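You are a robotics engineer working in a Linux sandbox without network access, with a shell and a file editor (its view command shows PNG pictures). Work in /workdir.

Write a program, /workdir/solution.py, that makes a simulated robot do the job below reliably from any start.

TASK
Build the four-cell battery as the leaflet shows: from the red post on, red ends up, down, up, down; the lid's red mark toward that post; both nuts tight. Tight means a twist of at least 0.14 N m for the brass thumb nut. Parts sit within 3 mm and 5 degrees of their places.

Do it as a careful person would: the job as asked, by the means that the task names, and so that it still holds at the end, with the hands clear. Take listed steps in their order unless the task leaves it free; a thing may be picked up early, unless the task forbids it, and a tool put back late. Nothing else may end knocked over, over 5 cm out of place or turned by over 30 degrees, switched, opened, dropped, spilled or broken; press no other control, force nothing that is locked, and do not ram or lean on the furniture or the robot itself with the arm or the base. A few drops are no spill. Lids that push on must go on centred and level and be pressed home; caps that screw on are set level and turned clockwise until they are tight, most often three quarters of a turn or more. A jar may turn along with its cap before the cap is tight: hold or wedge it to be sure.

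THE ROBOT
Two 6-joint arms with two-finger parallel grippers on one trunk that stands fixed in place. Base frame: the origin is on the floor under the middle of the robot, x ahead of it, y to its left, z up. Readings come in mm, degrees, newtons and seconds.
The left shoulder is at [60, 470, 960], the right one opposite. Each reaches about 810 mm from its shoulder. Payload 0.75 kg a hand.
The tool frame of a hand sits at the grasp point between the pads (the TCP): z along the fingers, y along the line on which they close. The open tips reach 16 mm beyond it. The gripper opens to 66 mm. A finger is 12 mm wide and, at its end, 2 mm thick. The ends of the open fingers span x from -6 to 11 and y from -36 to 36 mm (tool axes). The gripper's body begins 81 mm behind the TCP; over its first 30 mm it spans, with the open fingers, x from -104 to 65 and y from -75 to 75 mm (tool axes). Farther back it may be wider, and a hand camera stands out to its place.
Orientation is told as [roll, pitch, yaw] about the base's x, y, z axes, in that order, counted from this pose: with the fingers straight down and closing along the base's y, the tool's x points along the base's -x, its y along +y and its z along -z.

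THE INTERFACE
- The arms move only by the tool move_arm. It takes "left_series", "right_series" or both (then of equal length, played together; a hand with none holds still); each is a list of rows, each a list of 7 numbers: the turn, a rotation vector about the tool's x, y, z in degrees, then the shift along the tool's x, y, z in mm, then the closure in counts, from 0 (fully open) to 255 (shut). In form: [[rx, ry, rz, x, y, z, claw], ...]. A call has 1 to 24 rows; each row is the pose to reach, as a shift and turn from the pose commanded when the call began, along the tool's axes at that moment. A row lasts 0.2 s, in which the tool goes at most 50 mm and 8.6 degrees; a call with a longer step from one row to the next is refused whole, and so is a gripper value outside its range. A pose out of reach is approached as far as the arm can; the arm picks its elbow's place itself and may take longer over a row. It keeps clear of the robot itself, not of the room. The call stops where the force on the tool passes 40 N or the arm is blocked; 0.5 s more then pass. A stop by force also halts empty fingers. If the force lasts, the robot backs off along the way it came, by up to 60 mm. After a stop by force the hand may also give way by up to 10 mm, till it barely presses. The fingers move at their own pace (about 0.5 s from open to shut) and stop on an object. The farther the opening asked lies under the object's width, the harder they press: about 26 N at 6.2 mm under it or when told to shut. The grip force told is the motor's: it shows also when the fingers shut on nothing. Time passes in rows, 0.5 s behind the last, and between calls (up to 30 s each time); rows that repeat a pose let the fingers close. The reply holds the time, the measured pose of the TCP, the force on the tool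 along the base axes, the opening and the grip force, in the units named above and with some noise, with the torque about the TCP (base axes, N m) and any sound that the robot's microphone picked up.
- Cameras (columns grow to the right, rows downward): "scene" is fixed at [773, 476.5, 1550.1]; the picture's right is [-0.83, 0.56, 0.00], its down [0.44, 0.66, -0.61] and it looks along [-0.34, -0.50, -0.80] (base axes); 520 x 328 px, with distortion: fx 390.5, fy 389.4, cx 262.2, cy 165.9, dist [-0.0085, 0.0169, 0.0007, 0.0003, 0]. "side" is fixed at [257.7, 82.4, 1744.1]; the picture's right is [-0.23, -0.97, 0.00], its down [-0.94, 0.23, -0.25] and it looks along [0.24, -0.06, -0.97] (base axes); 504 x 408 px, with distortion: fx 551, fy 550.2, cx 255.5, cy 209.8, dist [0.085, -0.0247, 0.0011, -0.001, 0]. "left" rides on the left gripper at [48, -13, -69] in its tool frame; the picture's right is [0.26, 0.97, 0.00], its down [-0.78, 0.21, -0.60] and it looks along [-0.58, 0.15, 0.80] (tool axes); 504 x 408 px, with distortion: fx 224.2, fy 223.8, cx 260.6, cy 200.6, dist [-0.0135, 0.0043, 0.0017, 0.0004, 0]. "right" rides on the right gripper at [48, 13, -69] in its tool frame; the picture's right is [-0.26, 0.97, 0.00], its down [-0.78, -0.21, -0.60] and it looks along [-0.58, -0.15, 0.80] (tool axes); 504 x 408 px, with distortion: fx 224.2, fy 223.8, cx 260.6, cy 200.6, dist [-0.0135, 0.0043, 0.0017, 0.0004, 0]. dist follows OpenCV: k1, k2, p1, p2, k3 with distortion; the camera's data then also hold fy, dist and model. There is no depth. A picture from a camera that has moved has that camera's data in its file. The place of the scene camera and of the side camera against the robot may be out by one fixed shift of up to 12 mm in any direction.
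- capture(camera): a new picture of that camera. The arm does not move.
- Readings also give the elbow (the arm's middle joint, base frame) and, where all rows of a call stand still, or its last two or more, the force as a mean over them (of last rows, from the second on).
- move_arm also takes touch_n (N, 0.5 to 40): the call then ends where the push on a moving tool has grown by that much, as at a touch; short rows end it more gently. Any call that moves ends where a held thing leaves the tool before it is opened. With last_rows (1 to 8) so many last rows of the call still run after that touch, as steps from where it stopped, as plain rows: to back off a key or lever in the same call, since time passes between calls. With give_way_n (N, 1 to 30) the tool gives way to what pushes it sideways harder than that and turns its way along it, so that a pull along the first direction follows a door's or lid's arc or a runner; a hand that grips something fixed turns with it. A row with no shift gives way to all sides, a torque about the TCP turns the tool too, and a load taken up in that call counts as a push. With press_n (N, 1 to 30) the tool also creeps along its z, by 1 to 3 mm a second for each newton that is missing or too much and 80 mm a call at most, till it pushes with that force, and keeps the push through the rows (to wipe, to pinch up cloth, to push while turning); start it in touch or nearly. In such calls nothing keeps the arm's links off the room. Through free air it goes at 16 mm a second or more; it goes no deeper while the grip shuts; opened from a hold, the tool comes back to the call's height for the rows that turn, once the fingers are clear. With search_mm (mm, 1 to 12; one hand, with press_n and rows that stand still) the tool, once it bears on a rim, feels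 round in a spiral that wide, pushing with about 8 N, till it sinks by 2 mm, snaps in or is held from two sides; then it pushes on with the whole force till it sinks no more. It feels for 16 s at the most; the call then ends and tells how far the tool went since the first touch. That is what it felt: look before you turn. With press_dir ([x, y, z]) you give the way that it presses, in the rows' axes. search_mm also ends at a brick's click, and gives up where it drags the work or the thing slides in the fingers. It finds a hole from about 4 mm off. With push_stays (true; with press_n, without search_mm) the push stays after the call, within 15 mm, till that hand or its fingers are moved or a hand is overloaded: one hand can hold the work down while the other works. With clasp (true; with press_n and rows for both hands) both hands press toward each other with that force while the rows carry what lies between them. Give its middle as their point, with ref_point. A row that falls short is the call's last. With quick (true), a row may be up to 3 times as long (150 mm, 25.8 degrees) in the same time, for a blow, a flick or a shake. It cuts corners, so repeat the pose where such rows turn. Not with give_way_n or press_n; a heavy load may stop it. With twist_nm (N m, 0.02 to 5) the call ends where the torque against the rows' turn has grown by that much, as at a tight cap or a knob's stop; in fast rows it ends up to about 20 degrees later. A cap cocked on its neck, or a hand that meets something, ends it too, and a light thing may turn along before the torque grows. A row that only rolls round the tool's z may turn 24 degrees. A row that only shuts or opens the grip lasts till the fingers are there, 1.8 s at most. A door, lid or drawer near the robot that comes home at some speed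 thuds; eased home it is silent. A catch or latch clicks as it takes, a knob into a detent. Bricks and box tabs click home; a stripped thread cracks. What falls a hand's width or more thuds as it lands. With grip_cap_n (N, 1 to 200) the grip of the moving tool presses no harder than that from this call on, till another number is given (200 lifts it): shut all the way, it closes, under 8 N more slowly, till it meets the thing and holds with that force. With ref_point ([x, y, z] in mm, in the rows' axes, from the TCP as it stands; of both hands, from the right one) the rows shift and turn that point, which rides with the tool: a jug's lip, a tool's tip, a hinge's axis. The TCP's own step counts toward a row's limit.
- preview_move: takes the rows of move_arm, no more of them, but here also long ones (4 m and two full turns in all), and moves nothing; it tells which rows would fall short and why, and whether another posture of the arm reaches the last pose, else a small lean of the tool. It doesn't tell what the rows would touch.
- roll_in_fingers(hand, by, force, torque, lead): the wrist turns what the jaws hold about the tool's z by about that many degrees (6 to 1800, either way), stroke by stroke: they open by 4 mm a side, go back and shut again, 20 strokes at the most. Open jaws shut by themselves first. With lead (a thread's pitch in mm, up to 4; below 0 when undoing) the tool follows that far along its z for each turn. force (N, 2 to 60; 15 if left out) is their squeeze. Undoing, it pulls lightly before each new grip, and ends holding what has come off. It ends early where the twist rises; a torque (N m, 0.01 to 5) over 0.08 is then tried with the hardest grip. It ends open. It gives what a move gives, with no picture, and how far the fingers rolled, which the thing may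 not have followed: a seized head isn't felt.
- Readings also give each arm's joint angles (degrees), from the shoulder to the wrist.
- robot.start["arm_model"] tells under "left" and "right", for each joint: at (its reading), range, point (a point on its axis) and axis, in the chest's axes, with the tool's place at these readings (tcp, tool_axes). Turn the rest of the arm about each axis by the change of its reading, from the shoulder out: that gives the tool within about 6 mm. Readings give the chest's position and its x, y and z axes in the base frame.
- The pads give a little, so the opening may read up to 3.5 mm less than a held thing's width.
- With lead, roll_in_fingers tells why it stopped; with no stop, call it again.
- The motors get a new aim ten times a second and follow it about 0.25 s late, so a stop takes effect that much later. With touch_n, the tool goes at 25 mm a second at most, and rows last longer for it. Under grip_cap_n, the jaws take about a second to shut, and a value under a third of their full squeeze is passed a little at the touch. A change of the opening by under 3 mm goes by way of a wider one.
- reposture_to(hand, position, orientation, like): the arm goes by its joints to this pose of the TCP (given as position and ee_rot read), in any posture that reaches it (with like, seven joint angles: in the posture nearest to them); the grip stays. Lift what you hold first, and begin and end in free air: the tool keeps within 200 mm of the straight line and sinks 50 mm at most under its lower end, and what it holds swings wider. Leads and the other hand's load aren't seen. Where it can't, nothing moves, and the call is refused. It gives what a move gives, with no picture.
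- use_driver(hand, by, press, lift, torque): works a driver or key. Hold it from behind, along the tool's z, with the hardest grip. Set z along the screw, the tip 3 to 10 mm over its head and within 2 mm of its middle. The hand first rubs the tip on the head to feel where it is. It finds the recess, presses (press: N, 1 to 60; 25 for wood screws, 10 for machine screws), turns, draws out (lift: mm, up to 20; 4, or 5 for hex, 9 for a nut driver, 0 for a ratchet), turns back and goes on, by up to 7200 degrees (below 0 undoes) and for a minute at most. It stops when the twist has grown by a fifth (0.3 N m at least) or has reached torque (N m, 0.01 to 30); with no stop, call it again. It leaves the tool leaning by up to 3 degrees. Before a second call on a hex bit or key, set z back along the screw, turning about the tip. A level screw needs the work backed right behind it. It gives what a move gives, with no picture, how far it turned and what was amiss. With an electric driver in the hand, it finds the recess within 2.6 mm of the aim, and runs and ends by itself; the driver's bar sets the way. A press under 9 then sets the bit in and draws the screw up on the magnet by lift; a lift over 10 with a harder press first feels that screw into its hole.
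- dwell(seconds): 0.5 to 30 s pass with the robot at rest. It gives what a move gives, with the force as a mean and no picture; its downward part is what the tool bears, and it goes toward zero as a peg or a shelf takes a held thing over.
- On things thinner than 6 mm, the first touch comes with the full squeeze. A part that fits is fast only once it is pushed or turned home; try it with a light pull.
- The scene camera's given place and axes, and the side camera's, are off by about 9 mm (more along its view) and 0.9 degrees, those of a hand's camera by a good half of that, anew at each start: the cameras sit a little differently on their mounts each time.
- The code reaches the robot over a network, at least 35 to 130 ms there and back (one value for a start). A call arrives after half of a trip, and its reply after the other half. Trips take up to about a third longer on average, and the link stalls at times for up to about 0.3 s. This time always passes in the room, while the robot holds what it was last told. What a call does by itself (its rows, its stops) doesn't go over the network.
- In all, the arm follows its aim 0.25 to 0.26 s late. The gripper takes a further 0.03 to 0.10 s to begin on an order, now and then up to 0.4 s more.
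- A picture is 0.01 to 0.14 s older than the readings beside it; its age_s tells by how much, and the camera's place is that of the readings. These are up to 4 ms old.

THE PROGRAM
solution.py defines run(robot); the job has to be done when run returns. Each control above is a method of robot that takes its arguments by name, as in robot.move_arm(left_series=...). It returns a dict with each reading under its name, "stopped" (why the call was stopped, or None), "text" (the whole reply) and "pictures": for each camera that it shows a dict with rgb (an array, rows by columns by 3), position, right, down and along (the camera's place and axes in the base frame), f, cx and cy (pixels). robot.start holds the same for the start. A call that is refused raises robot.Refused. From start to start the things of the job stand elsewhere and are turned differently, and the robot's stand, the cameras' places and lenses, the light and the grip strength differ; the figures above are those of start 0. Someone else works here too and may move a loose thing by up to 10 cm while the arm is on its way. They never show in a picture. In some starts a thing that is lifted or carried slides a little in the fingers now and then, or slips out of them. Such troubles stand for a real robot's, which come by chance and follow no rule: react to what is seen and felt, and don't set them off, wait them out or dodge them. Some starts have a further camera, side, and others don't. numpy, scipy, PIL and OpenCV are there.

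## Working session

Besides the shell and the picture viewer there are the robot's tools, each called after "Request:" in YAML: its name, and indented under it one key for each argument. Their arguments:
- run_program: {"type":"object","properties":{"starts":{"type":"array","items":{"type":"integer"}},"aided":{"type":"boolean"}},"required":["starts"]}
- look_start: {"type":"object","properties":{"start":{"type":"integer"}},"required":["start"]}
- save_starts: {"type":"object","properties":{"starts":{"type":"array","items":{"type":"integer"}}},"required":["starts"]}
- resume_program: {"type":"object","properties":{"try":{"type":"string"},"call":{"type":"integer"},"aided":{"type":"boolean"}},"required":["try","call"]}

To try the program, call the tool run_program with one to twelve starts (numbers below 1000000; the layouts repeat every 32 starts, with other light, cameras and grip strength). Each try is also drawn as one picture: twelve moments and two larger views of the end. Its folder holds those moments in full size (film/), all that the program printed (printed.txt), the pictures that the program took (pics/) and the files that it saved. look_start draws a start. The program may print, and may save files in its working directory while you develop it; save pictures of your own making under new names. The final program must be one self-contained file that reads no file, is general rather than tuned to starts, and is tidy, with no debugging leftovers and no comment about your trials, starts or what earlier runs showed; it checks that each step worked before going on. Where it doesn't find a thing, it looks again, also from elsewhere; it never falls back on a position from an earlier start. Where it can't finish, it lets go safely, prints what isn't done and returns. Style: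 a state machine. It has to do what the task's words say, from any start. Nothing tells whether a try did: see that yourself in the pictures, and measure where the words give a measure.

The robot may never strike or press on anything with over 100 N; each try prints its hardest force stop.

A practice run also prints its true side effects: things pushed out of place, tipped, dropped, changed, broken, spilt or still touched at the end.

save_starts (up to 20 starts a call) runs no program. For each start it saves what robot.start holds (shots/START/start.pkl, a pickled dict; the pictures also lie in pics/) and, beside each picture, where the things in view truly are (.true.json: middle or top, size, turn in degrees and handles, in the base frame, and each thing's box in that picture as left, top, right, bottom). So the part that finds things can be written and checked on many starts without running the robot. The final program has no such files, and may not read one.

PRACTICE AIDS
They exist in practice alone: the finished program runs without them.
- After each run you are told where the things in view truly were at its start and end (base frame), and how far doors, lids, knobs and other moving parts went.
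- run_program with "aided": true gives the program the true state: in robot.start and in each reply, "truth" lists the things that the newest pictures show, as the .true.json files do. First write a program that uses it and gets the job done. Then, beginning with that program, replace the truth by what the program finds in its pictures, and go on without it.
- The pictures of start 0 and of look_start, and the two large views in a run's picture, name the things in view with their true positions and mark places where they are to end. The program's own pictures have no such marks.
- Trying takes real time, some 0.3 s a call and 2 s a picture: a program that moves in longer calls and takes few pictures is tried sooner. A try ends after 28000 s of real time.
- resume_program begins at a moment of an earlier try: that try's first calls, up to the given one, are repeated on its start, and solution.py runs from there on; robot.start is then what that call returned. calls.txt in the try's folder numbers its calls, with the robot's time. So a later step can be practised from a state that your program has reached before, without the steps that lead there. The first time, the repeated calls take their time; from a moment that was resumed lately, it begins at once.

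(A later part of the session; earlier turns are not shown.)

```bash
cd /workdir; cat dev/build.py; cat src/a_geom.py src/b_solids.py
```

```text
import sys,glob
s=''.join(open(f).read() for f in sorted(glob.glob('/workdir/src/*.py'))).rstrip()+'\n'
if len(sys.argv)>1:
    s+='\n\n'+open('/workdir/dev/recorder.py').read()+''.join(open(f).read() for f in sys.argv[1:])
open('/workdir/solution.py','w').write(s)
import copy
import functools
import itertools

import cv2
import numpy as np
from scipy.spatial.transform import Rotation

# ----------------------------------------------------------------------------
# Poses are 4 x 4 matrices; lengths are in mm and angles in degrees.
# ----------------------------------------------------------------------------
X, Y, Z = np.eye(3)
DOWN = np.diag([-1.0, 1.0, -1.0])
norm = np.linalg.norm
inv = np.linalg.inv


def unit(v):
    v = np.asarray(v, float)
    return v / np.maximum(norm(v, axis=-1, keepdims=True), 1e-12)


def rot(vector):
    return cv2.Rodrigues(np.radians(np.asarray(vector, float)))[0]


def about(axis, degrees):
    """Turns about the x, y or z axis (0, 1 or 2), one for each angle."""
    a = np.radians(degrees)
    i, j = (axis + 1) % 3, (axis + 2) % 3
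    R = np.zeros(np.shape(a) + (3, 3))
    R[..., axis, axis], R[..., i, i], R[..., j, j] = 1, np.cos(a), np.cos(a)
    R[..., j, i], R[..., i, j] = np.sin(a), -np.sin(a)
    return R


def rotvec(R):
    return np.degrees(Rotation.from_matrix(R).as_rotvec())


def pose(t=(0, 0, 0), R=np.eye(3)):
    T = np.zeros(np.shape(R)[:-2] + (4, 4))
    T[..., :3, :3], T[..., :3, 3], T[..., 3, 3] = R, t, 1
    return T


def apply(T, points):
    return np.asarray(points, float) @ T[:3, :3].T + T[:3, 3]


def motion(step, pivot):
    """The rigid motion that turns by step[3:] about the pivot and shifts by step[:3]."""
    R = rot(step[3:])
    return pose(pivot - R @ pivot + step[:3], R)


def turn(vector, pivot):
    return motion(np.r_[0.0, 0.0, 0.0, vector], np.asarray(pivot, float))


def difference(A, B):
    """The shift and turn, along the base axes, that lead from pose A to pose B."""
    return np.r_[B[:3, 3] - A[:3, 3], rotvec(B[:3, :3] @ A[:3, :3].T)]


def blend(A, B, share):
    return motion(difference(A, B) * share, A[:3, 3]) @ A


def angle(a, b):
    return float(np.degrees(np.arccos(np.clip(unit(a) @ unit(b), -1, 1))))


def swing(a, b):
    """The shortest turn that takes direction a to direction b."""
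    axis = np.cross(a, b)
    if norm(axis) < 1e-9:
        axis = np.cross(a, [0.3, 0.8, 0.5])
    return rot(unit(axis) * angle(a, b))


def heading(v):
    return float(np.degrees(np.arctan2(v[1], v[0])))


def wrap(degrees):
    return (degrees + 180.0) % 360.0 - 180.0


def spread(*sigmas):
    return np.diag(np.square(np.array(sigmas, float)))


# ----------------------------------------------------------------------------
# Solids: they are traced to predict a picture, and measured to keep clear of.
# ----------------------------------------------------------------------------
PAINT = dict(cream=(205, 195, 165), table=(186, 182, 174), blue=(42, 66, 140), black=(30, 30, 33),
             red=(190, 36, 42), teal=(70, 178, 158), white=(244, 242, 238), grey=(72, 72, 78),
             brass=(178, 134, 46), steel=(125, 120, 112), orange=(210, 130, 52), finger=(36, 34, 32),
             paper=(200, 200, 205), floor=(115, 85, 65), gleam=(255, 245, 175))


def ring(x, y, z, radius):
    a = np.linspace(0, 2 * np.pi, int(np.clip(radius * 4, 12, 40)), endpoint=False)
    radial = np.c_[np.cos(a), np.sin(a), 0 * a]
    return [x, y, z] + radius * radial, np.cross(Z, radial)


def line(a, b):
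    length = norm(b - a)
    count = int(np.clip(length / 1.5, 2, 110))
    share = (np.arange(count)[:, None] + 0.5) / count
    return a + share * (b - a), np.tile((b - a) / length, (count, 1))


def cross_circle(origin, rays, x, y, radius):
    """Where rays enter and leave an endless upright cylinder."""
    offset = origin[:2] - (x, y)
    a = np.maximum((rays[:, :2] ** 2).sum(1), 1e-12)
    b = rays[:, :2] @ offset
    square = b * b - a * (offset @ offset - radius ** 2)
    root = np.sqrt(np.maximum(square, 0))
    return np.where(square > 0, (-b - root) / a, np.inf), np.where(square > 0, (-b + root) / a, -np.inf)


class Solid:
    """A convex solid between two quadrangles, or an upright cylinder, with upright bores."""

    def __init__(self, paint, lower, upper, radius=None, bores=(), edges=True):
        lower, upper = np.array(lower, float), np.array(upper, float)
        self.colour = np.array(PAINT[paint], float)
        self.radius, self.bores, self.edges = radius, bores, edges
        self.corners = np.vstack([lower, upper])
        self.middle = self.corners.mean(0)
        self.reach = norm(self.corners - self.middle, axis=1).max()
        self.bottom, self.top = lower[:, 2].min(), upper[:, 2].max()
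        faces = [lower, upper]
        if radius:
            curves = [ring(*self.middle[:2], z, radius) for z in (self.bottom, self.top)]
        else:
            faces += [np.array([lower[i - 1], lower[i], upper[i], upper[i - 1]]) for i in range(4)]
            curves = [line(a[i - 1], a[i]) for a in (lower, upper) for i in range(4)]
            curves += [line(lower[i], upper[i]) for i in range(4)]
        curves += [ring(x, y, z, r) for x, y, r, floor in bores for z in (self.top, self.bottom) if z > floor]
        self.curves = [np.vstack(part) for part in zip(*curves)]
        normals = unit([np.cross(f[2] - f[0], f[3] - f[1]) for f in faces])
        centres = np.array([f.mean(0) for f in faces])
        self.normals = normals * np.sign(((centres - self.middle) * normals).sum(1))[:, None]
        self.offsets = (self.normals * centres).sum(1)

    def outline(self, eye):
        """Points and tangents of the edges, with a cylinder's flanks as seen from the eye."""
        curves = [self.curves]
        offset = eye[:2] - self.middle[:2]
        if self.radius and norm(offset) > self.radius:
            for side in (-1, 1):
                a = np.arctan2(offset[1], offset[0]) + side * np.arccos(self.radius / norm(offset))
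                x, y = self.middle[:2] + self.radius * np.array([np.cos(a), np.sin(a)])
                curves.append(line(np.array([x, y, self.bottom]), np.array([x, y, self.top])))
        return [np.vstack(part) for part in zip(*curves)]

    def trace(self, origin, rays):
        """Distance along each ray, the normal that it meets, and the light there if it ends in a bore."""
        slope = rays @ self.normals.T
        slope[np.abs(slope) < 1e-12] = 1e-12
        cross = (self.offsets - self.normals @ origin) / slope
        entries = np.where(slope < 0, cross, -np.inf)
        near, far = entries.max(1), np.where(slope > 0, cross, np.inf).min(1)
        normal = self.normals[entries.argmax(1)]
        if self.radius:
            enter, leave = cross_circle(origin, rays, *self.middle[:2], self.radius)
            flank = (enter > near) & np.isfinite(enter)
            normal[flank] = unit((origin + rays[flank] * enter[flank, None] - self.middle) * (1, 1, 0))
            near, far = np.maximum(near, enter), np.minimum(far, leave)
        gloom = np.zeros(len(rays))
        for x, y, radius, floor in self.bores:
            enter, leave = cross_circle(origin, rays, x, y, radius)
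            inside = (enter <= near) & (near < leave) & (origin[2] + near * rays[:, 2] > floor)
            ground = np.where(rays[:, 2] < 0, (floor - origin[2]) / np.minimum(rays[:, 2], -1e-12), np.inf)
            near = np.where(inside, np.minimum(leave, ground), near)
            gloom[inside] = 0.45 if radius > 5 else 0.2
        return np.where((near < far) & (near > 0), near, np.inf), normal, gloom

    def hull(self):
        """Fourteen planes that bound the solid, and points along its edges."""
        planes, points = np.c_[self.normals, -self.offsets], [self.curves[0][::2 if self.reach < 40 else 7]]
        if self.radius:
            rim = ring(0, 0, 0, 1.0)[0]
            planes = np.r_[planes, np.c_[rim, -rim @ self.middle - self.radius]]
            for foot in (self.middle + self.radius * rim) * (1, 1, 0):
                points.append(line(foot + self.bottom * Z, foot + self.top * Z)[0][::3])
        else:
            points.append(self.corners)
        return np.resize(planes, (14, 4)), np.vstack(points)


def quad(x0, x1, y0, y1, z):
    return [(x0, y0, z), (x1, y0, z), (x1, y1, z), (x0, y1, z)]


def box(paint, x, y, z, **options):
    return Solid(paint, quad(*x, *y, z[0]), quad(*x, *y, z[1]), **options)


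def rod(paint, radius, z, x=0.0, y=0.0, **options):
    return box(paint, (x - radius, x + radius), (y - radius, y + radius), z, radius=radius, **options)


def mirrored(*makers):
    return [make(sign) for make in makers for sign in (1, -1)]


class Body:
    """Solids that move together."""

    def __init__(self, solids):
        self.solids, self.T = solids, np.eye(4)
        planes, points = zip(*(solid.hull() for solid in solids))
        self.planes, points = np.array(planes), np.vstack(points)
        self.points = points[np.unique(np.floor(points / 2.5) @ (1, 1e3, 1e6), return_index=True)[1]]
        self.points = np.vstack([self.points] + [solid.corners for solid in solids if not solid.radius])

    @property
    def place(self):
        return self.T[:3, 3]

    @property
    def axis(self):
        return self.T[:3, 2]

    def at(self, T):
        body = copy.copy(self)
        body.T = T
        return body


class Cluster:
    """Bodies taken together, to measure how close they come to another cluster."""

    def __init__(self, bodies):
        self.planes = np.vstack([body.planes @ inv(body.T) for body in bodies])
        self.points = np.vstack([apply(body.T, body.points) for body in bodies])
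        self.balls = np.array([np.r_[apply(b.T, s.middle), s.reach] for b in bodies for s in b.solids])

    def clearance(self, T, other, limit):
        """The gap, up to the limit, between this cluster moved by T and the other."""
        least = limit
        for a, b, move in ((self, other, T), (other, self, inv(T))):
            planes = b.planes @ move
            rough = (planes[..., :3] @ a.balls[:, :3].T + planes[..., 3:]).max(1) - a.balls[:, 3]
            for faces in planes[rough.min(1) < least]:
                least = min(least, (faces[:, :3] @ a.points.T + faces[:, 3:]).max(0).min())
        return least
```

```bash
cd /workdir; cat src/c_view.py src/d_parts.py
```

```text
# ----------------------------------------------------------------------------
# Seeing: the edges that a set of bodies would show are matched to a picture.
# ----------------------------------------------------------------------------
def tint(rgb):
    """Colour on a scale where light matters little: logarithmic, with hue stressed."""
    level = np.log(np.asarray(rgb, np.float32) + 14)
    grey = level.mean(-1, keepdims=True)
    return 0.6 * grey + 1.6 * (level - grey)


def sample(image, uv):
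    flat = uv.reshape(-1, 2).astype(np.float32)
    padded = np.zeros((-(-len(flat) // 1024) * 1024, 2), np.float32)
    padded[:len(flat)] = flat
    values = cv2.remap(image, padded.reshape(-1, 1024, 2), None, cv2.INTER_LINEAR,
                       borderMode=cv2.BORDER_REPLICATE)
    return values.reshape(len(padded), -1)[:len(flat)].reshape(*uv.shape[:-1], -1)


def agreement(seen, expected):
    """How well a colour step that is seen agrees with the expected one, from 0 to 1."""
    size = np.sqrt((expected ** 2).sum(-1))
    along = np.maximum((seen * expected).sum(-1), 0) / size
    aligned = along ** 2 / ((seen ** 2).sum(-1) + 1e-4)
    return aligned * along ** 2 / (along ** 2 + (0.05 + 0.22 * size) ** 2)


def trace(bodies, eye, rays):
    """For each ray: the distance, the colour and the index of the body that it meets."""
    depth, owner = np.full(len(rays), np.inf), np.full(len(rays), -1)
    colour = np.tile(np.array(PAINT["floor"], float), (len(rays), 1))
    for index, body in enumerate(bodies):
        R = body.T[:3, :3]
        origin, local = (eye - body.place) @ R, rays @ R
        for solid in body.solids:
            offset = solid.middle - origin
            near = np.flatnonzero(offset @ offset - (local @ offset) ** 2 < solid.reach ** 2)
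            if not len(near):
                continue
            distance, normal, gloom = solid.trace(origin, local[near])
            first = distance < depth[near]
            shade = np.where(gloom > 0, gloom, 0.68 + 0.32 * np.maximum(normal @ R[2], 0))
            depth[near[first]], owner[near[first]] = distance[first], index
            colour[near[first]] = solid.colour * shade[first, None]
    return depth, colour, owner


class Edges:
    """Samples of visible edges: place, pixel, normal in the picture, expected colour step."""

    def __init__(self, points, uv, normal, step):
        self.points, self.uv, self.normal, self.step = points, uv, normal, step

    def __len__(self):
        return len(self.points)

    def __getitem__(self, keep):
        return Edges(self.points[keep], self.uv[keep], self.normal[keep], self.step[keep])


class Fit:
    """A rigid correction, how certain it is, and the share of edges that bear it out."""

    def __init__(self, move, covariance, count=0, total=0):
        self.move, self.covariance = move, covariance
        self.count, self.total, self.share = count, total, count / max(total, 1)


class View:
    """A picture with its camera."""

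    def __init__(self, picture):
        self.rgb = np.asarray(picture["rgb"], np.float32)
        self.size = np.array(self.rgb.shape[1::-1])
        self.focal = np.array([picture["f"], picture.get("fy", picture["f"])], float)
        self.centre = np.array([picture["cx"], picture["cy"]], float)
        self.dist = np.array(picture.get("dist", np.zeros(5)), float)
        axes = np.array([picture["right"], picture["down"], picture["along"]], float).T
        self.told = pose(picture["position"], Rotation.from_matrix(axes).as_matrix())
        self.T, self.covariance = self.told.copy(), spread(6, 6, 6, 0.6, 0.6, 0.6)
        self.tints = tint(cv2.GaussianBlur(self.rgb, (0, 0), 0.6))
        self.slopes, self.hands, self.share = {}, [], 0.0

    @property
    def eye(self):
        return self.T[:3, 3]

    def bend(self, xy):
        k1, k2, p1, p2, k3 = self.dist
        x, y = xy[..., 0], xy[..., 1]
        r = np.minimum(x * x + y * y, 4.0)
        gain = 1 + r * (k1 + r * (k2 + r * k3))
        return np.stack([x * gain + 2 * p1 * x * y + p2 * (r + 2 * x * x),
                         y * gain + 2 * p2 * x * y + p1 * (r + 2 * y * y)], -1)

    def project(self, points):
        local = (np.asarray(points, float) - self.eye) @ self.T[:3, :3]
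        xy = local[..., :2] / np.maximum(local[..., 2:], 1e-3)
        return np.where(local[..., 2:] > 10, self.bend(xy) * self.focal + self.centre, -1e4)

    def rays(self, uv):
        bent = (np.asarray(uv, float) - self.centre) / self.focal
        xy = bent.copy()
        for _ in range(4):
            xy += bent - self.bend(xy)
        return unit(np.concatenate([xy, np.ones_like(xy[..., :1])], -1)) @ self.T[:3, :3].T

    def on_level(self, uv, height):
        rays = self.rays(uv)
        return self.eye + rays * (height - self.eye[2]) / np.minimum(rays[..., 2:], -1e-3)

    def within(self, uv, margin=3):
        return ((uv > margin) & (uv < self.size - 1 - margin)).all(-1)

    def trace(self, bodies, uv):
        return trace(bodies, self.eye, self.rays(uv))

    def edges(self, targets, others, spacing=3.0):
        """The edges of the targets that should show, with the other bodies about."""
        points, tangents = [], []
        for body in targets:
            eye = apply(inv(body.T), self.eye)
            for solid in body.solids:
                if solid.edges:
                    p, t = solid.outline(eye)
                    points.append(apply(body.T, p))
                    tangents.append(t @ body.T[:3, :3].T)
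        points, tangents = np.vstack(points), np.vstack(tangents)
        uv = self.project(points)
        along = unit(self.project(points + 0.1 * tangents) - uv)
        normal = np.c_[-along[:, 1], along[:, 0]]
        keep = self.within(uv)
        points, uv, normal = points[keep], uv[keep], normal[keep]
        count = len(points)
        if not count:
            return Edges(points, uv, normal, points)
        probes = np.vstack([uv + normal * k for k in (-2.5, -0.4, 0.4, 2.5)])
        depth, colour, owner = (a.reshape(4, count, -1) for a in self.trace(targets + others, probes))
        distance = norm(points - self.eye, axis=1)[:, None]
        own = (np.abs(depth[1:3] - distance) < 1.5 + 0.012 * distance) & (owner[1:3] < len(targets))
        hidden = (depth < distance - 6) & (owner >= len(targets))
        colour = tint(colour)
        step = colour[2] - colour[1]
        steady = ((colour[3] - colour[0]) * step).sum(1) > 0.3 * (step ** 2).sum(1)
        keep = own.any(0)[:, 0] & ~hidden.any(0)[:, 0] & steady & (norm(step, axis=1) > 0.2)
        edges = Edges(points, uv, normal, step)[keep]
        cells = np.floor(edges.uv / spacing) @ (1, 4096)
        return edges[np.sort(np.unique(cells, return_index=True)[1])]

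    def shifts(self, points, pivot):
        """How the points' pixels move with a small shift and turn about the pivot."""
        uv = self.project(points)
        steps = np.eye(6) * 0.05
        return np.stack([self.project(apply(motion(s, pivot), points)) - uv for s in steps], -1) / 0.05

    def support(self, edges, uv, blur):
        """How well the picture shows these edges at each of several sets of pixels."""
        if blur not in self.slopes:
            smooth = cv2.GaussianBlur(self.tints, (0, 0), blur) * (0.31 * np.hypot(blur, 1.2))
            self.slopes[blur] = [cv2.Sobel(smooth, -1, 1 - k, k) for k in (0, 1)]
        normal = edges.normal.astype(np.float32)
        seen = sum(sample(self.slopes[blur][k], uv) * normal[:, k:k + 1] for k in (0, 1))
        return np.where(self.within(uv, 0), agreement(seen, edges.step.astype(np.float32)), 0.15).mean(-1)

    def search(self, edges, pivot, covariance):
        """The step within the covariance that best lays the edges on the picture."""
        random = np.random.default_rng(len(edges))
        edges = edges[random.permutation(len(edges))[:170]]
        shifts = self.shifts(edges.points, pivot)
        root = np.linalg.cholesky(covariance)
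        shifts = (shifts @ root).reshape(-1, 6)
        width = np.sqrt((shifts ** 2).sum(1).mean())
        draws = random.normal(size=(int(np.clip(20 * width ** 2, 200, 2400)), 6)) * 1.15
        draws[0] = 0
        for blur, jitter in ((2.4, 2.6), (2.4, 1.8), (1.2, 1.3), (1.2, 0.8), (1.2, 0.0)):
            uv = edges.uv + (draws @ shifts.T).reshape(len(draws), -1, 2)
            score = self.support(edges, uv, blur) - 0.004 * (draws ** 2).sum(1)
            best = draws[np.argsort(-score)[:24]]
            if not jitter:
                return root @ best[0]
            metric = shifts.T @ shifts / len(shifts) * 4 / jitter ** 2 + np.eye(6) * 3
            noise = random.normal(size=(12 * len(best), 6)) @ np.linalg.cholesky(inv(metric)).T
            draws = np.vstack([best, np.repeat(best, 12, axis=0) + noise])

    def match(self, edges, reach):
        """For each edge: how far along its normal the picture has it, and how plainly."""
        offsets = np.arange(-reach - 1.5, reach + 1.6, 0.5)
        along = np.c_[edges.normal[:, 1], -edges.normal[:, 0]]
        uv = edges.uv[:, None] + edges.normal[:, None] * offsets[:, None]
        profile = sum(sample(self.rgb, uv + k * along[:, None]) for k in (-1.2, 0, 1.2)) / 3
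        after, before = (profile[:, 5:-1] + profile[:, 6:]) / 2, (profile[:, 1:-5] + profile[:, :-6]) / 2
        offsets = offsets[3:-3]
        quality = agreement(tint(after) - tint(before), edges.step[:, None])
        rows = np.arange(len(edges))
        rough = (quality * np.exp(-0.5 * (offsets / reach) ** 2)).argmax(1)
        change = after - before
        sharp = (change * unit(change[rows, rough])[:, None]).sum(-1)
        peak = np.where(np.abs(offsets - offsets[rough, None]) <= 1.5, sharp, -1e9).argmax(1)
        inner = np.clip(peak, 1, len(offsets) - 2)
        a, b, c = (sharp[rows, inner + k] for k in (-1, 0, 1))
        found = (peak == inner) & (b >= a) & (b >= c)
        between = np.clip(0.5 * (a - c) / np.minimum(a - 2 * b + c, -1e-6), -0.5, 0.5)
        return offsets[inner] + 0.5 * between, quality[rows, inner] * found

    def fit(self, targets, others, pivot, covariance, guess=None):
        """The motion of the targets, expected within the covariance, that the picture shows.

        It is searched for, unless a guess at it is given.
        """
        prior, result = inv(covariance), Fit(np.eye(4), covariance)
        step = np.zeros(6) if guess is None else difference(pose(pivot), guess @ pose(pivot))
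        for reach in ((0.0, 4.0, 3.0, 2.0) if guess is None else (4.0, 3.0, 2.0)):
            move = motion(step, pivot)
            edges = self.edges([body.at(move @ body.T) for body in targets], others)
            if len(edges) < 8:
                break
            if not reach:
                step = self.search(edges, pivot, covariance)
                continue
            offset, quality = self.match(edges, reach)
            slope = np.einsum("nk,nkj->nj", edges.normal, self.shifts(edges.points, pivot + step[:3]))
            trust = quality / (0.7 ** 2 * np.clip(len(edges) / 40, 2, 10))
            change = np.zeros(6)
            for scale in (0.5 * reach, 0.35 * reach, 0.25 * reach, 0.25 * reach):
                weight = trust / (1 + ((offset - slope @ change) / scale) ** 2) ** 1.5
                information = slope.T @ (slope * weight[:, None]) + prior
                change = np.linalg.solve(information, slope.T @ (weight * offset) - prior @ step)
            step = np.r_[step[:3] + change[:3], rotvec(rot(change[3:]) @ rot(step[3:]))]
            good = (np.abs(offset - slope @ change) < 1.0) & (quality > 0.2)
            result = Fit(motion(step, pivot), inv(information), int(good.sum()), len(good))
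        return result


# ----------------------------------------------------------------------------
# The things of the job. The bench frame lies on the board under the middle of
# the holder, with y toward the red post.
# ----------------------------------------------------------------------------
POCKETS = (36.75, 12.25, -12.25, -36.75)
POSTS = (61.0, -61.0)
TABLE_TOP, HOLDER_TOP, PIN_TOP = -9.0, 16.8, 95.5
CELL_SEAT, SPACER_SEAT, LID_SEAT, NUT_SEAT = 40.0, 64.0, 68.2, 92.2
CELL_HOLES = [(0, y, 11.0, -50) for y in POCKETS]
POST_HOLES = [(0, y, 2.65, -50) for y in POSTS]
THREAD = [(0, 0, 2.5, -50)]

TABLE = Body([box("table", (-130, 500), (-700, 700), (-45, TABLE_TOP), edges=False)])
FRAME = Body(mirrored(lambda s: box("blue", (s * 16.6, s * 22.4), (-78.4, 78.4), (0, 7.3)),
                      lambda s: box("blue", (-16.6, 16.6), (s * 72.6, s * 78.4), (0, 7.3))))
BOARD = Body([box("cream", (-85, 65), (-290, 290), (TABLE_TOP, 0))] + FRAME.solids)
HOLDER = Body(
    [box("black", (-16, 16), (-72, 72), (0, HOLDER_TOP), bores=[(0, y, 11.0, 5) for y in POCKETS]),
     rod("red", 5.7, (HOLDER_TOP, 59), y=POSTS[0]), rod("black", 5.7, (HOLDER_TOP, 59), y=POSTS[1])]
    + mirrored(lambda s: rod("steel", 2.3, (59, 88.8), y=s * POSTS[0]),
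               lambda s: rod("steel", 1.55, (88.8, PIN_TOP), y=s * POSTS[0])))
CHOCKS = Body([box("blue", (x + a * 8.65, x + a * 12.15), (y + b * 21.2, y + b * 26.8), (0, 3.5))
               for x, y, a, b in itertools.product((-45, 15), (135, 240), (1, -1), (1, -1))])
LEAFLET = Body([Solid("paper", quad(72, 270, -186, 335, TABLE_TOP), quad(218, 230, -186, 335, 258), edges=False)])
TRANSMITTER = Body([box("black", (-70, 200), (325, 560), (TABLE_TOP, 80), edges=False)])
SCENERY = [TABLE, BOARD, CHOCKS, LEAFLET, TRANSMITTER]

PINCH = np.array([3.6, 0.0, 11.0])
MOUNTS = dict(left=pose([48, -13, -69], rot([-31.16, -23.98, 72.44])),
              right=pose([48, 13, -69], rot([-25.66, -33.37, 100.8])))


@functools.lru_cache(maxsize=None)
def hand_body(side, opening, hollow=5.3):
    """The gripper with its camera and wrist, in the tool frame. The fingers look hollowed toward their roots."""
    def section(sign, x0, x1, y0, y1, z):
        return quad(x0, x1, sign * (opening / 2 + y0), sign * (opening / 2 + y1), z)

    tip, knuckle = (-1.3, 8.5, 0.1, 1.7, 16), (-20.5, 19.2, hollow, 25.7, -38)
    heel, root = (-26, 36, hollow, 32, -58), (-26, 30, hollow, 32, -81)
    camera = MOUNTS[side][1, 3]
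    motor = [(-108, -25, -85), (-30, -25, -72), (-30, 25, -72), (-108, 25, -85)]
    return Body(mirrored(lambda s: Solid("finger", section(s, *knuckle), section(s, *tip)),
                         lambda s: Solid("finger", section(s, *heel), section(s, *knuckle), edges=False),
                         lambda s: Solid("finger", section(s, *root), section(s, *heel), edges=False))
                + [Solid("finger", quad(-108, -30, -25, 25, -150), motor, edges=False)]
                + [box("finger", *spans, edges=False) for spans in (
                    ((-30, 35), (-75, 75), (-111, -77)), ((38, 65), (camera - 13, camera + 13), (-92, -62)),
                    ((-36, 36), (-45, 45), (-235, -111)))])


@functools.lru_cache(maxsize=None)
def hand_cluster(side, opening):
    return Cluster([hand_body(side, opening, 0.1)])


class Kind:
    """A sort of part: its body, the ways to hold it, the turns that leave it the same and the tilts it lies at."""

    def __init__(self, name, solids, width, grips, turns, tilts):
        self.name, self.body, self.width, self.turns = name, Body(solids), width, pose(R=turns)
        self.round, self.tilts, self.looks = len(turns) > 4, tilts, [self.body]
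        self.cluster = Cluster([self.body])
        self.grips, self.flaws = [], []
        for (point, lean, depth, flaw), side in itertools.product(grips, (90, -90)):
            tool = about(0, -lean) @ about(2, side) @ DOWN
            self.grips.append(pose(point, tool) @ pose(-PINCH + depth * Z))
            self.flaws.append(flaw)
        self.grips, self.flaws = np.array(self.grips), np.array(self.flaws)


ALL_ROUND = about(2, np.arange(0, 360, 7.5))
BAR_LEANS, BAR_PLACES = range(-60, 61, 5), range(-50, 51, 10)
CELL = Kind("cell", [rod("teal", 10.2, (-35, 18)), rod("red", 10.2, (18, 35))], 21.0,
            [((0, 0, z), lean, depth, 0.6 - 0.15 * depth + 0.3 * (abs(z) > 24))
             for z in (-26, -20, -10, 0, 10, 20, 26) for lean in range(20, 161, 5) for depth in (0, 4)],
            ALL_ROUND, [90, 0, 180])
CELL.flaws += [1.5 * (abs(unit(apply(grip, (48, 0, -69)))[2]) > 0.93) for grip in CELL.grips]
SPACER = Kind("spacer", [box("white", (-16, 16), (-72, 72), (-4, 4), bores=CELL_HOLES + POST_HOLES)], 32.0,
              [((0, y, z), lean, 0, abs(y) / 25 + 0.15 * z)
               for y in BAR_PLACES for lean in BAR_LEANS for z in (2, 3, 4)],
              about(2, [0, 180]), [0])
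LID = Kind("lid", [box("grey", (-16, 16), (-72, 72), (6, 15), bores=POST_HOLES),
                   box("red", (-15.5, 15.5), (21.7, 47.2), (15, 15.2)),
                   box("black", (-7.7, 7.7), (-13, 13), (15, 19.7)),
                   box("orange", (-3.8, 3.8), (-8, 8), (19.7, 29.4))]
           + mirrored(lambda s: box("grey", (-16, 16), (s * 52.5, s * 72), (0, 6))), 32.0,
           [((0, y, z), lean, 0, abs(y) / 25 + 0.2 * (z - 8))
            for y in BAR_PLACES for lean in BAR_LEANS for z in (8, 10.5)],
           about(2, [0]), [0])
NUT = Kind("nut", [rod("brass", 10.8, (-5, 5), bores=THREAD), rod("brass", 5.0, (-9, -5), bores=THREAD)], 22.0,
           [((0, 0, z), lean, 0, 0.1 * abs(z)) for z in (-2.5, 0, 2.5) for lean in range(0, 181, 5)],
           ALL_ROUND, [0, 90, 180])
NUT.looks.append(Body(NUT.body.solids + [rod("gleam", 10.4, (-5.05, 5.05), bores=THREAD, edges=False)]))


class Seat:
    """Where a part belongs on the holder, and the heights above that at which it can catch on its way down."""

    def __init__(self, name, kind, T, catches, rest=0.0):
        self.name, self.kind, self.T, self.catches, self.rest = name, kind, T, catches, rest


SEATS = ([Seat(f"cell {k + 1}", CELL, pose((0, y, CELL_SEAT), about(0, 180 * (k % 2))), (11.8,))
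          for k, y in enumerate(POCKETS)]
         + [Seat("spacer", SPACER, pose((0, 0, SPACER_SEAT)), (35.5, 28.8, 15.0)),
            Seat("lid", LID, pose((0, 0, LID_SEAT)), (27.3, 20.6))]
         + [Seat(f"nut on the {colour} post", NUT, pose((0, y, NUT_SEAT)), (12.3,), 4.7)
            for colour, y in zip(("red", "black"), POSTS)])
```

```bash
cd /workdir/dev; export OMP_NUM_THREADS=1; (python3 build.py z0.py 2>&1 || true); cd /workdir; python3 dev/build.py dev/z0.py; cd dev; (timeout 560 python3 fake.py 20 > /tmp/fake20.txt 2>&1 &) ; cd /workdir; cat src/e_arm.py
```

```text
# ----------------------------------------------------------------------------
# The arms. Their readings are off by joint offsets, and their cameras by a
# shift on the mount; both are learnt from the pictures, with the bench's place.
# ----------------------------------------------------------------------------
SIDES = ("left", "right")
SHOULDERS = dict(left=np.array([60.0, 470.0, 960.0]), right=np.array([60.0, -470.0, 960.0]))
UPPER_ARM, FOREARM, WRIST = np.array([59.55, 0.0, 300.0]), 300.0, 199.7
JOINT_LOW = np.array([-150.0, -80.0, 22.0, -165.0, 12.0, -168.0])
JOINT_HIGH = np.array([150.0, 68.3, 165.0, 165.0, 120.0, 168.0])
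JOINT_EASE = np.array([20.0, 20.0, 20.0, 40.0, 15.0, 30.0])
JOINT_SPARE = np.array([10.0, 1.3, 4.0, 5.0, 5.0, 4.0])
JOINT_STIFFNESS = np.array([50.0, 250.0, 220.0, 10.0, 37.0, 10.0])
JOINT_LAG = np.array([[-0.17, -0.2, -0.35, -0.35, -0.45, -0.2], [0.17, 0.25, 0.5, 0.1, 0.0, 0.25]])
SHOULDER_LAG_AT_STRETCH = -1.6
JOINT_LAG_DOUBT = np.array([0.04, 0.2, 0.25, 0.15, 0.2, 0.15])
FULL_OPENING = 66.0
WORK_AREA = (520.0, 0.0, 760.0)
STAND_EDGE, STAND_MARGIN = np.array([[172.0], [834.0]]), 28.0
HAND_BALLS = np.array([(0, 0, -200, 35), (0, 32, -69, 41), (0, -32, -69, 41), (-85, 0, -112, 29), (42, 0, -96, 24),
                       (0, 30, -9, 21), (0, -30, -9, 21)], float)


class Trouble(Exception):
    """A step did not work out."""


def forward(side, q):
    """The tool's pose in the base frame for joint angles, or for a stack of them."""
    q = np.moveaxis(np.asarray(q, float), -1, 0)
    upper = about(2, q[0]) @ about(1, q[1])
    fore = upper @ about(1, q[2])
    R = fore @ about(2, q[3]) @ about(1, q[4]) @ about(2, q[5])
    return pose(SHOULDERS[side] + upper @ UPPER_ARM + FOREARM * fore[..., 2] + WRIST * R[..., 2], R)


def inverse(side, T):
    """The joint angles for a pose, or a stack of them; the arm stretches toward what is too far."""
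    R = T[..., :3, :3]
    x, y, z = np.moveaxis(T[..., :3, 3] - WRIST * R[..., 2] - SHOULDERS[side], -1, 0)
    upper, crank = norm(UPPER_ARM), np.arctan2(UPPER_ARM[0], UPPER_ARM[2])
    bend = np.arccos(np.clip((x * x + y * y + z * z - upper ** 2 - FOREARM ** 2) / (2 * upper * FOREARM), -1, 1))
    rise = np.arctan2(np.hypot(x, y), z) - np.arctan2(FOREARM * np.sin(bend), upper + FOREARM * np.cos(bend))
    q = np.degrees([np.arctan2(y, x), rise - crank, bend + crank])
    M = about(1, -q[1] - q[2]) @ about(2, -q[0]) @ R
    wrist = [np.arctan2(M[..., 1, 2], M[..., 0, 2]), np.arccos(np.clip(M[..., 2, 2], -1, 1)),
             np.arctan2(M[..., 2, 1], -M[..., 2, 0])]
    return np.moveaxis(np.concatenate([q, np.degrees(wrist)]), 0, -1)


def stand_room(q):
    """How much nearer the hand may come to the plate that bears the arms."""
    T = forward(SIDES[0], q)[..., [0, 2], :]
    beyond = np.maximum(T[..., :3] @ HAND_BALLS[:, :3].T + T[..., 3:] - STAND_EDGE, 0)
    return (norm(beyond, axis=-2) - HAND_BALLS[:, 3]).min(-1) - STAND_MARGIN


def strain(q):
    """How awkward postures are: it grows toward the joints' limits, a straight elbow and the robot's stand."""
    room = np.minimum(q - JOINT_LOW, JOINT_HIGH - q) / JOINT_EASE
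    cost = (np.maximum(1 - room, 0) ** 2).sum(-1) + 0.3 * (np.abs(q[..., [3, 5]]) / 180).sum(-1)
    cost += 1.8 * np.maximum(1 - (q[..., 2] - JOINT_LOW[2]) / 42, 0) ** 2
    within, stand = (room >= 0).all(-1), np.full(cost.shape, -1.0)
    stand[within] = stand_room(q[within])
    return np.where(stand > 0, cost + 2 * np.maximum(1 - stand / 32, 0) ** 2, np.inf)


class Calibration:
    """A Kalman filter of the bench's pose and of each arm's offsets, camera mount and play."""

    BENCH = slice(0, 4)
    OFFSETS = dict(left=slice(4, 10), right=slice(22, 28))
    MOUNT = dict(left=slice(10, 16), right=slice(28, 34))
    PLAY = dict(left=slice(16, 22), right=slice(34, 40))

    def __init__(self):
        arm = (0.8, 1.0, 1.2, 2.5, 2.5, 2.5, 3.0, 3.0, 3.0, 0.35, 0.35, 0.35, 0.7, 0.7, 0.7, 0.25, 0.25, 0.25)
        self.prior = spread(20, 20, 10, 2, *arm, *arm)
        for side, mount in self.MOUNT.items():
            along = np.r_[6.5 * MOUNTS[side][:3, 2], 0, 0, 0]
            self.prior[mount, mount] += np.outer(along, along)
        self.state, self.covariance = np.r_[WORK_AREA, np.zeros(37)], self.prior.copy()

    def bench(self, state=None):
        x, y, z, yaw = (self.state if state is None else state)[self.BENCH]
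        return pose((x, y, z), about(2, yaw))

    def tool(self, side, q, state=None):
        """The tool's true pose in the bench frame at these readings."""
        state = self.state if state is None else state
        play = state[self.PLAY[side]]
        return (inv(self.bench(state)) @ forward(side, q + state[self.OFFSETS[side]])
                @ pose(play[:3], rot(play[3:])))

    def mount(self, side, state=None):
        error = (self.state if state is None else state)[self.MOUNT[side]]
        return motion(error, MOUNTS[side][:3, 3]) @ MOUNTS[side]

    def joints(self, side, T):
        """The readings at which the tool truly has this pose in the bench frame."""
        play = self.state[self.PLAY[side]]
        T = self.bench() @ T @ inv(pose(play[:3], rot(play[3:])))
        return inverse(side, T) - self.state[self.OFFSETS[side]]

    def camera(self, side, q, state=None):
        return self.tool(side, q, state) @ self.mount(side, state)

    def forget_play(self, side, scale):
        play = self.PLAY[side]
        self.state[play] = self.covariance[play] = self.covariance[:, play] = 0
        self.covariance[play, play] = scale ** 2 * self.prior[play, play]

    def observe(self, view, camera, targets, others, pivot, least, fewest, guess):
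        """Learn from a picture of targets in whose frame the camera has the pose camera(state), or about the guess."""
        view.T = camera(self.state)
        at = pose(pivot)
        H = np.array([difference(at, view.T @ inv(camera(self.state + step)) @ at)
                      for step in np.eye(len(self.state)) * 0.01]).T / 0.01
        expected = H @ self.covariance @ H.T + np.eye(6) * 1e-4
        fit = view.fit(targets, others, pivot, expected, None if guess is None else view.T @ inv(guess))
        if fit.share > least and fit.count > fewest:
            gain = self.covariance @ H.T @ inv(expected)
            self.state = self.state + gain @ difference(at, fit.move @ at)
            self.covariance = self.covariance - gain @ (expected - fit.covariance) @ gain.T
            view.T = camera(self.state)
        view.covariance = H @ self.covariance @ H.T
        return fit


class Arm:
    """One arm, moved in the bench frame.

    A joint trails its command by one lag when it turns down and by another when it turns up.
    The commands lead by these lags, which a Kalman filter follows through the free moves.
    """

    def __init__(self, robot, side, calibration, readings):
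        self.robot, self.side, self.calibration, self.readings = robot, side, calibration, readings
        self.trim, self.trim_covariance = np.zeros((2, 6)), spread(*JOINT_LAG_DOUBT, *JOINT_LAG_DOUBT)
        self.aim, self.claw = self.q, 0

    @property
    def q(self):
        turned = Rotation.from_euler("xyz", self.readings[self.side + "_ee_rot"], degrees=True).as_matrix()
        return inverse(self.side, pose(self.readings[self.side + "_position"], turned @ DOWN))

    @property
    def opening(self):
        return self.readings[self.side + "_opening"]

    @property
    def shut(self):
        return self.claw == 255

    @property
    def T(self):
        return self.tool(self.q)

    @property
    def outward(self):
        """The level direction from the shoulder to the hand."""
        return unit((self.T[:3, 3] - apply(inv(self.calibration.bench()), SHOULDERS[self.side])) * (1, 1, 0))

    def tool(self, q):
        return self.calibration.tool(self.side, q)

    def joints(self, T):
        return self.calibration.joints(self.side, T)

    def hand(self):
        return hand_body(self.side, round(2 * self.opening) / 2)

    def lags(self, q):
        stretch = norm((forward(self.side, q) @ (0, 0, -WRIST, 1))[:2] - SHOULDERS[self.side][:2]) / 590
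        down, up = JOINT_LAG + self.trim
        down[1] += SHOULDER_LAG_AT_STRETCH * stretch ** 1.5
        overlap = np.maximum(down + 0.1 - up, 0) / 2
        return down - overlap, up + overlap

    def levers(self, point):
        """How each joint, for a degree, shifts and turns a point that rides with the tool."""
        q, T = self.q, self.T
        return np.array([difference(pose(point), self.tool(q + step) @ inv(T) @ pose(point))
                         for step in np.eye(6) * 0.01]).T / 0.01

    def learn_lags(self, miss, share, travelled):
        drift = np.kron([[1.0, 0.8], [0.8, 1.0]], spread(*JOINT_LAG_DOUBT))
        self.trim_covariance += drift * min(0.01 + travelled / 40, 1.0)
        driven = (share == 0) | (share == 1)
        H = np.hstack([np.diag(share == 0), np.diag(share == 1)]).astype(float)[driven]
        spreading = inv(self.levers(self.T[:3, 3]))[driven]
        scatter = spreading @ spread(0.45, 0.45, 0.45, 0.12, 0.12, 0.12) @ spreading.T + 0.04 ** 2 * H @ H.T
        gain = self.trim_covariance @ H.T @ inv(H @ self.trim_covariance @ H.T + scatter)
        self.trim = np.clip(self.trim + (gain @ np.clip(miss, -1.2, 1.2)[driven]).reshape(2, 6), -1.5, 1.5)
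        self.trim_covariance -= gain @ H @ self.trim_covariance

    def send(self, aims, **options):
        """Command these joint angles, one row each. Open fingers that brush past a thing are no reason to stop."""
        rows, last, start = [], self.aim, self.q
        for aim in np.clip(aims, JOINT_LOW - JOINT_SPARE, JOINT_HIGH + JOINT_SPARE):
            step = difference(forward(self.side, last), forward(self.side, aim))
            count = int(max(norm(step[:3]) / 46, norm(step[3:]) / 7.8)) + 1
            rows += [last + (aim - last) * (k + 1) / count for k in range(count)]
            last = aim
        for first in range(0, len(rows), 24):
            batch = np.array(rows[first:first + 24])
            steps = inv(forward(self.side, self.aim)) @ forward(self.side, batch)
            series = [[*map(float, rotvec(T[:3, :3])), *map(float, T[:3, 3]), self.claw] for T in steps]
            reply = self.robot.move_arm(**{self.side + "_series": series}, **options)
            self.readings.update(reply)
            self.aim = batch[-1]
            hindrance = reply["stopped"] or next((name for name in reply if "out of reach" in name), None)
            if hindrance:
                self.take_up(start)
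                if self.shut or "left the tool" not in hindrance:
                    raise Trouble(f"the {self.side} arm was stopped: {hindrance}")
                self.send(rows[first + norm(batch - self.aim, axis=1).argmin():], **options)
                return

    def take_up(self, start):
        """After a stop the command holds the arm where it is, with the lags of having drawn back a little."""
        self.trim -= self.trim.mean(0)
        self.trim_covariance += np.kron(np.ones((2, 2)), spread(*JOINT_LAG_DOUBT * 1.5))
        down, up = self.lags(self.q)
        share = np.where(np.arange(6) == 1, 0.35, np.clip(0.5 + start - self.q, 0, 1))
        self.aim = self.q + down + share * (up - down)

    def give(self, point, force):
        """How far each joint's command must lead to push with this force at a point by the tool."""
        return np.degrees(np.degrees(force @ self.levers(point)[:3] / 1000) / JOINT_STIFFNESS)

    def follow(self, path, free=True, push=0.0, sinking=False, **options):
        """Run through joint angles, one a row.

        After a free move the shoulder is eased, lest it creep; in a sinking move it is never driven to lift.
        """
        start, q, opening = self.q, self.q, self.opening
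        down, up = self.lags(q)
        share, aims = np.clip((self.aim - q - push - down) / (up - down), 0, 1), []
        for before, q in zip([start, *path], path):
            down, up = self.lags(q)
            share = np.clip(share + (q - before) / 0.04, 0, 1)
            share[1] = 1.0 if sinking else share[1]
            aims.append(q + down + share * (up - down) + push)
        eased = np.where(np.arange(6) == 1, q + (down + up) / 2, aims[-1])
        self.send(aims + ([aims[-1]] * 2 + [eased] if free else [aims[-1]]), **options)
        if self.shut and abs(self.opening - opening) > 2.5:
            raise Trouble(f"what the {self.side} hand held has slipped")
        if free:
            self.learn_lags(q - self.q, share, np.abs(q - start).max())

    def line(self, T, pace):
        """Joint angles along the straight way to a pose, in steps of about pace."""
        start = self.T
        step = difference(start, T)
        count = int(max(norm(step[:3]), 3 * norm(step[3:])) / pace) + 1
        path = self.joints(np.array([blend(start, T, (k + 1) / count) for k in range(count)]))
        if (np.clip(path, JOINT_LOW - JOINT_SPARE, JOINT_HIGH + JOINT_SPARE) != path).any():
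            raise Trouble(f"the {self.side} arm does not reach")
        return path

    def glide(self, T, pace=5.0, within=np.inf):
        """Go straight to a pose through free air, and correct until it is that close."""
        trim = self.trim.copy()
        for _ in range(5):
            self.follow(self.line(T, pace))
            miss = difference(self.T, T)
            if norm(miss * (1, 1, 0.5, 0.7, 0.7, 0.7)) < within:
                return
        if norm(miss * (1, 1, 0.5, 1, 1, 1)) > 4:
            self.trim = trim
            raise Trouble(f"the {self.side} arm is held up")

    def open_to(self, opening, **options):
        claw = int(round(255 * (1 - np.clip(opening / FULL_OPENING, 0, 1))))
        if claw != self.claw or options:
            self.claw = claw
            self.send([self.aim] * 2, **options)
```

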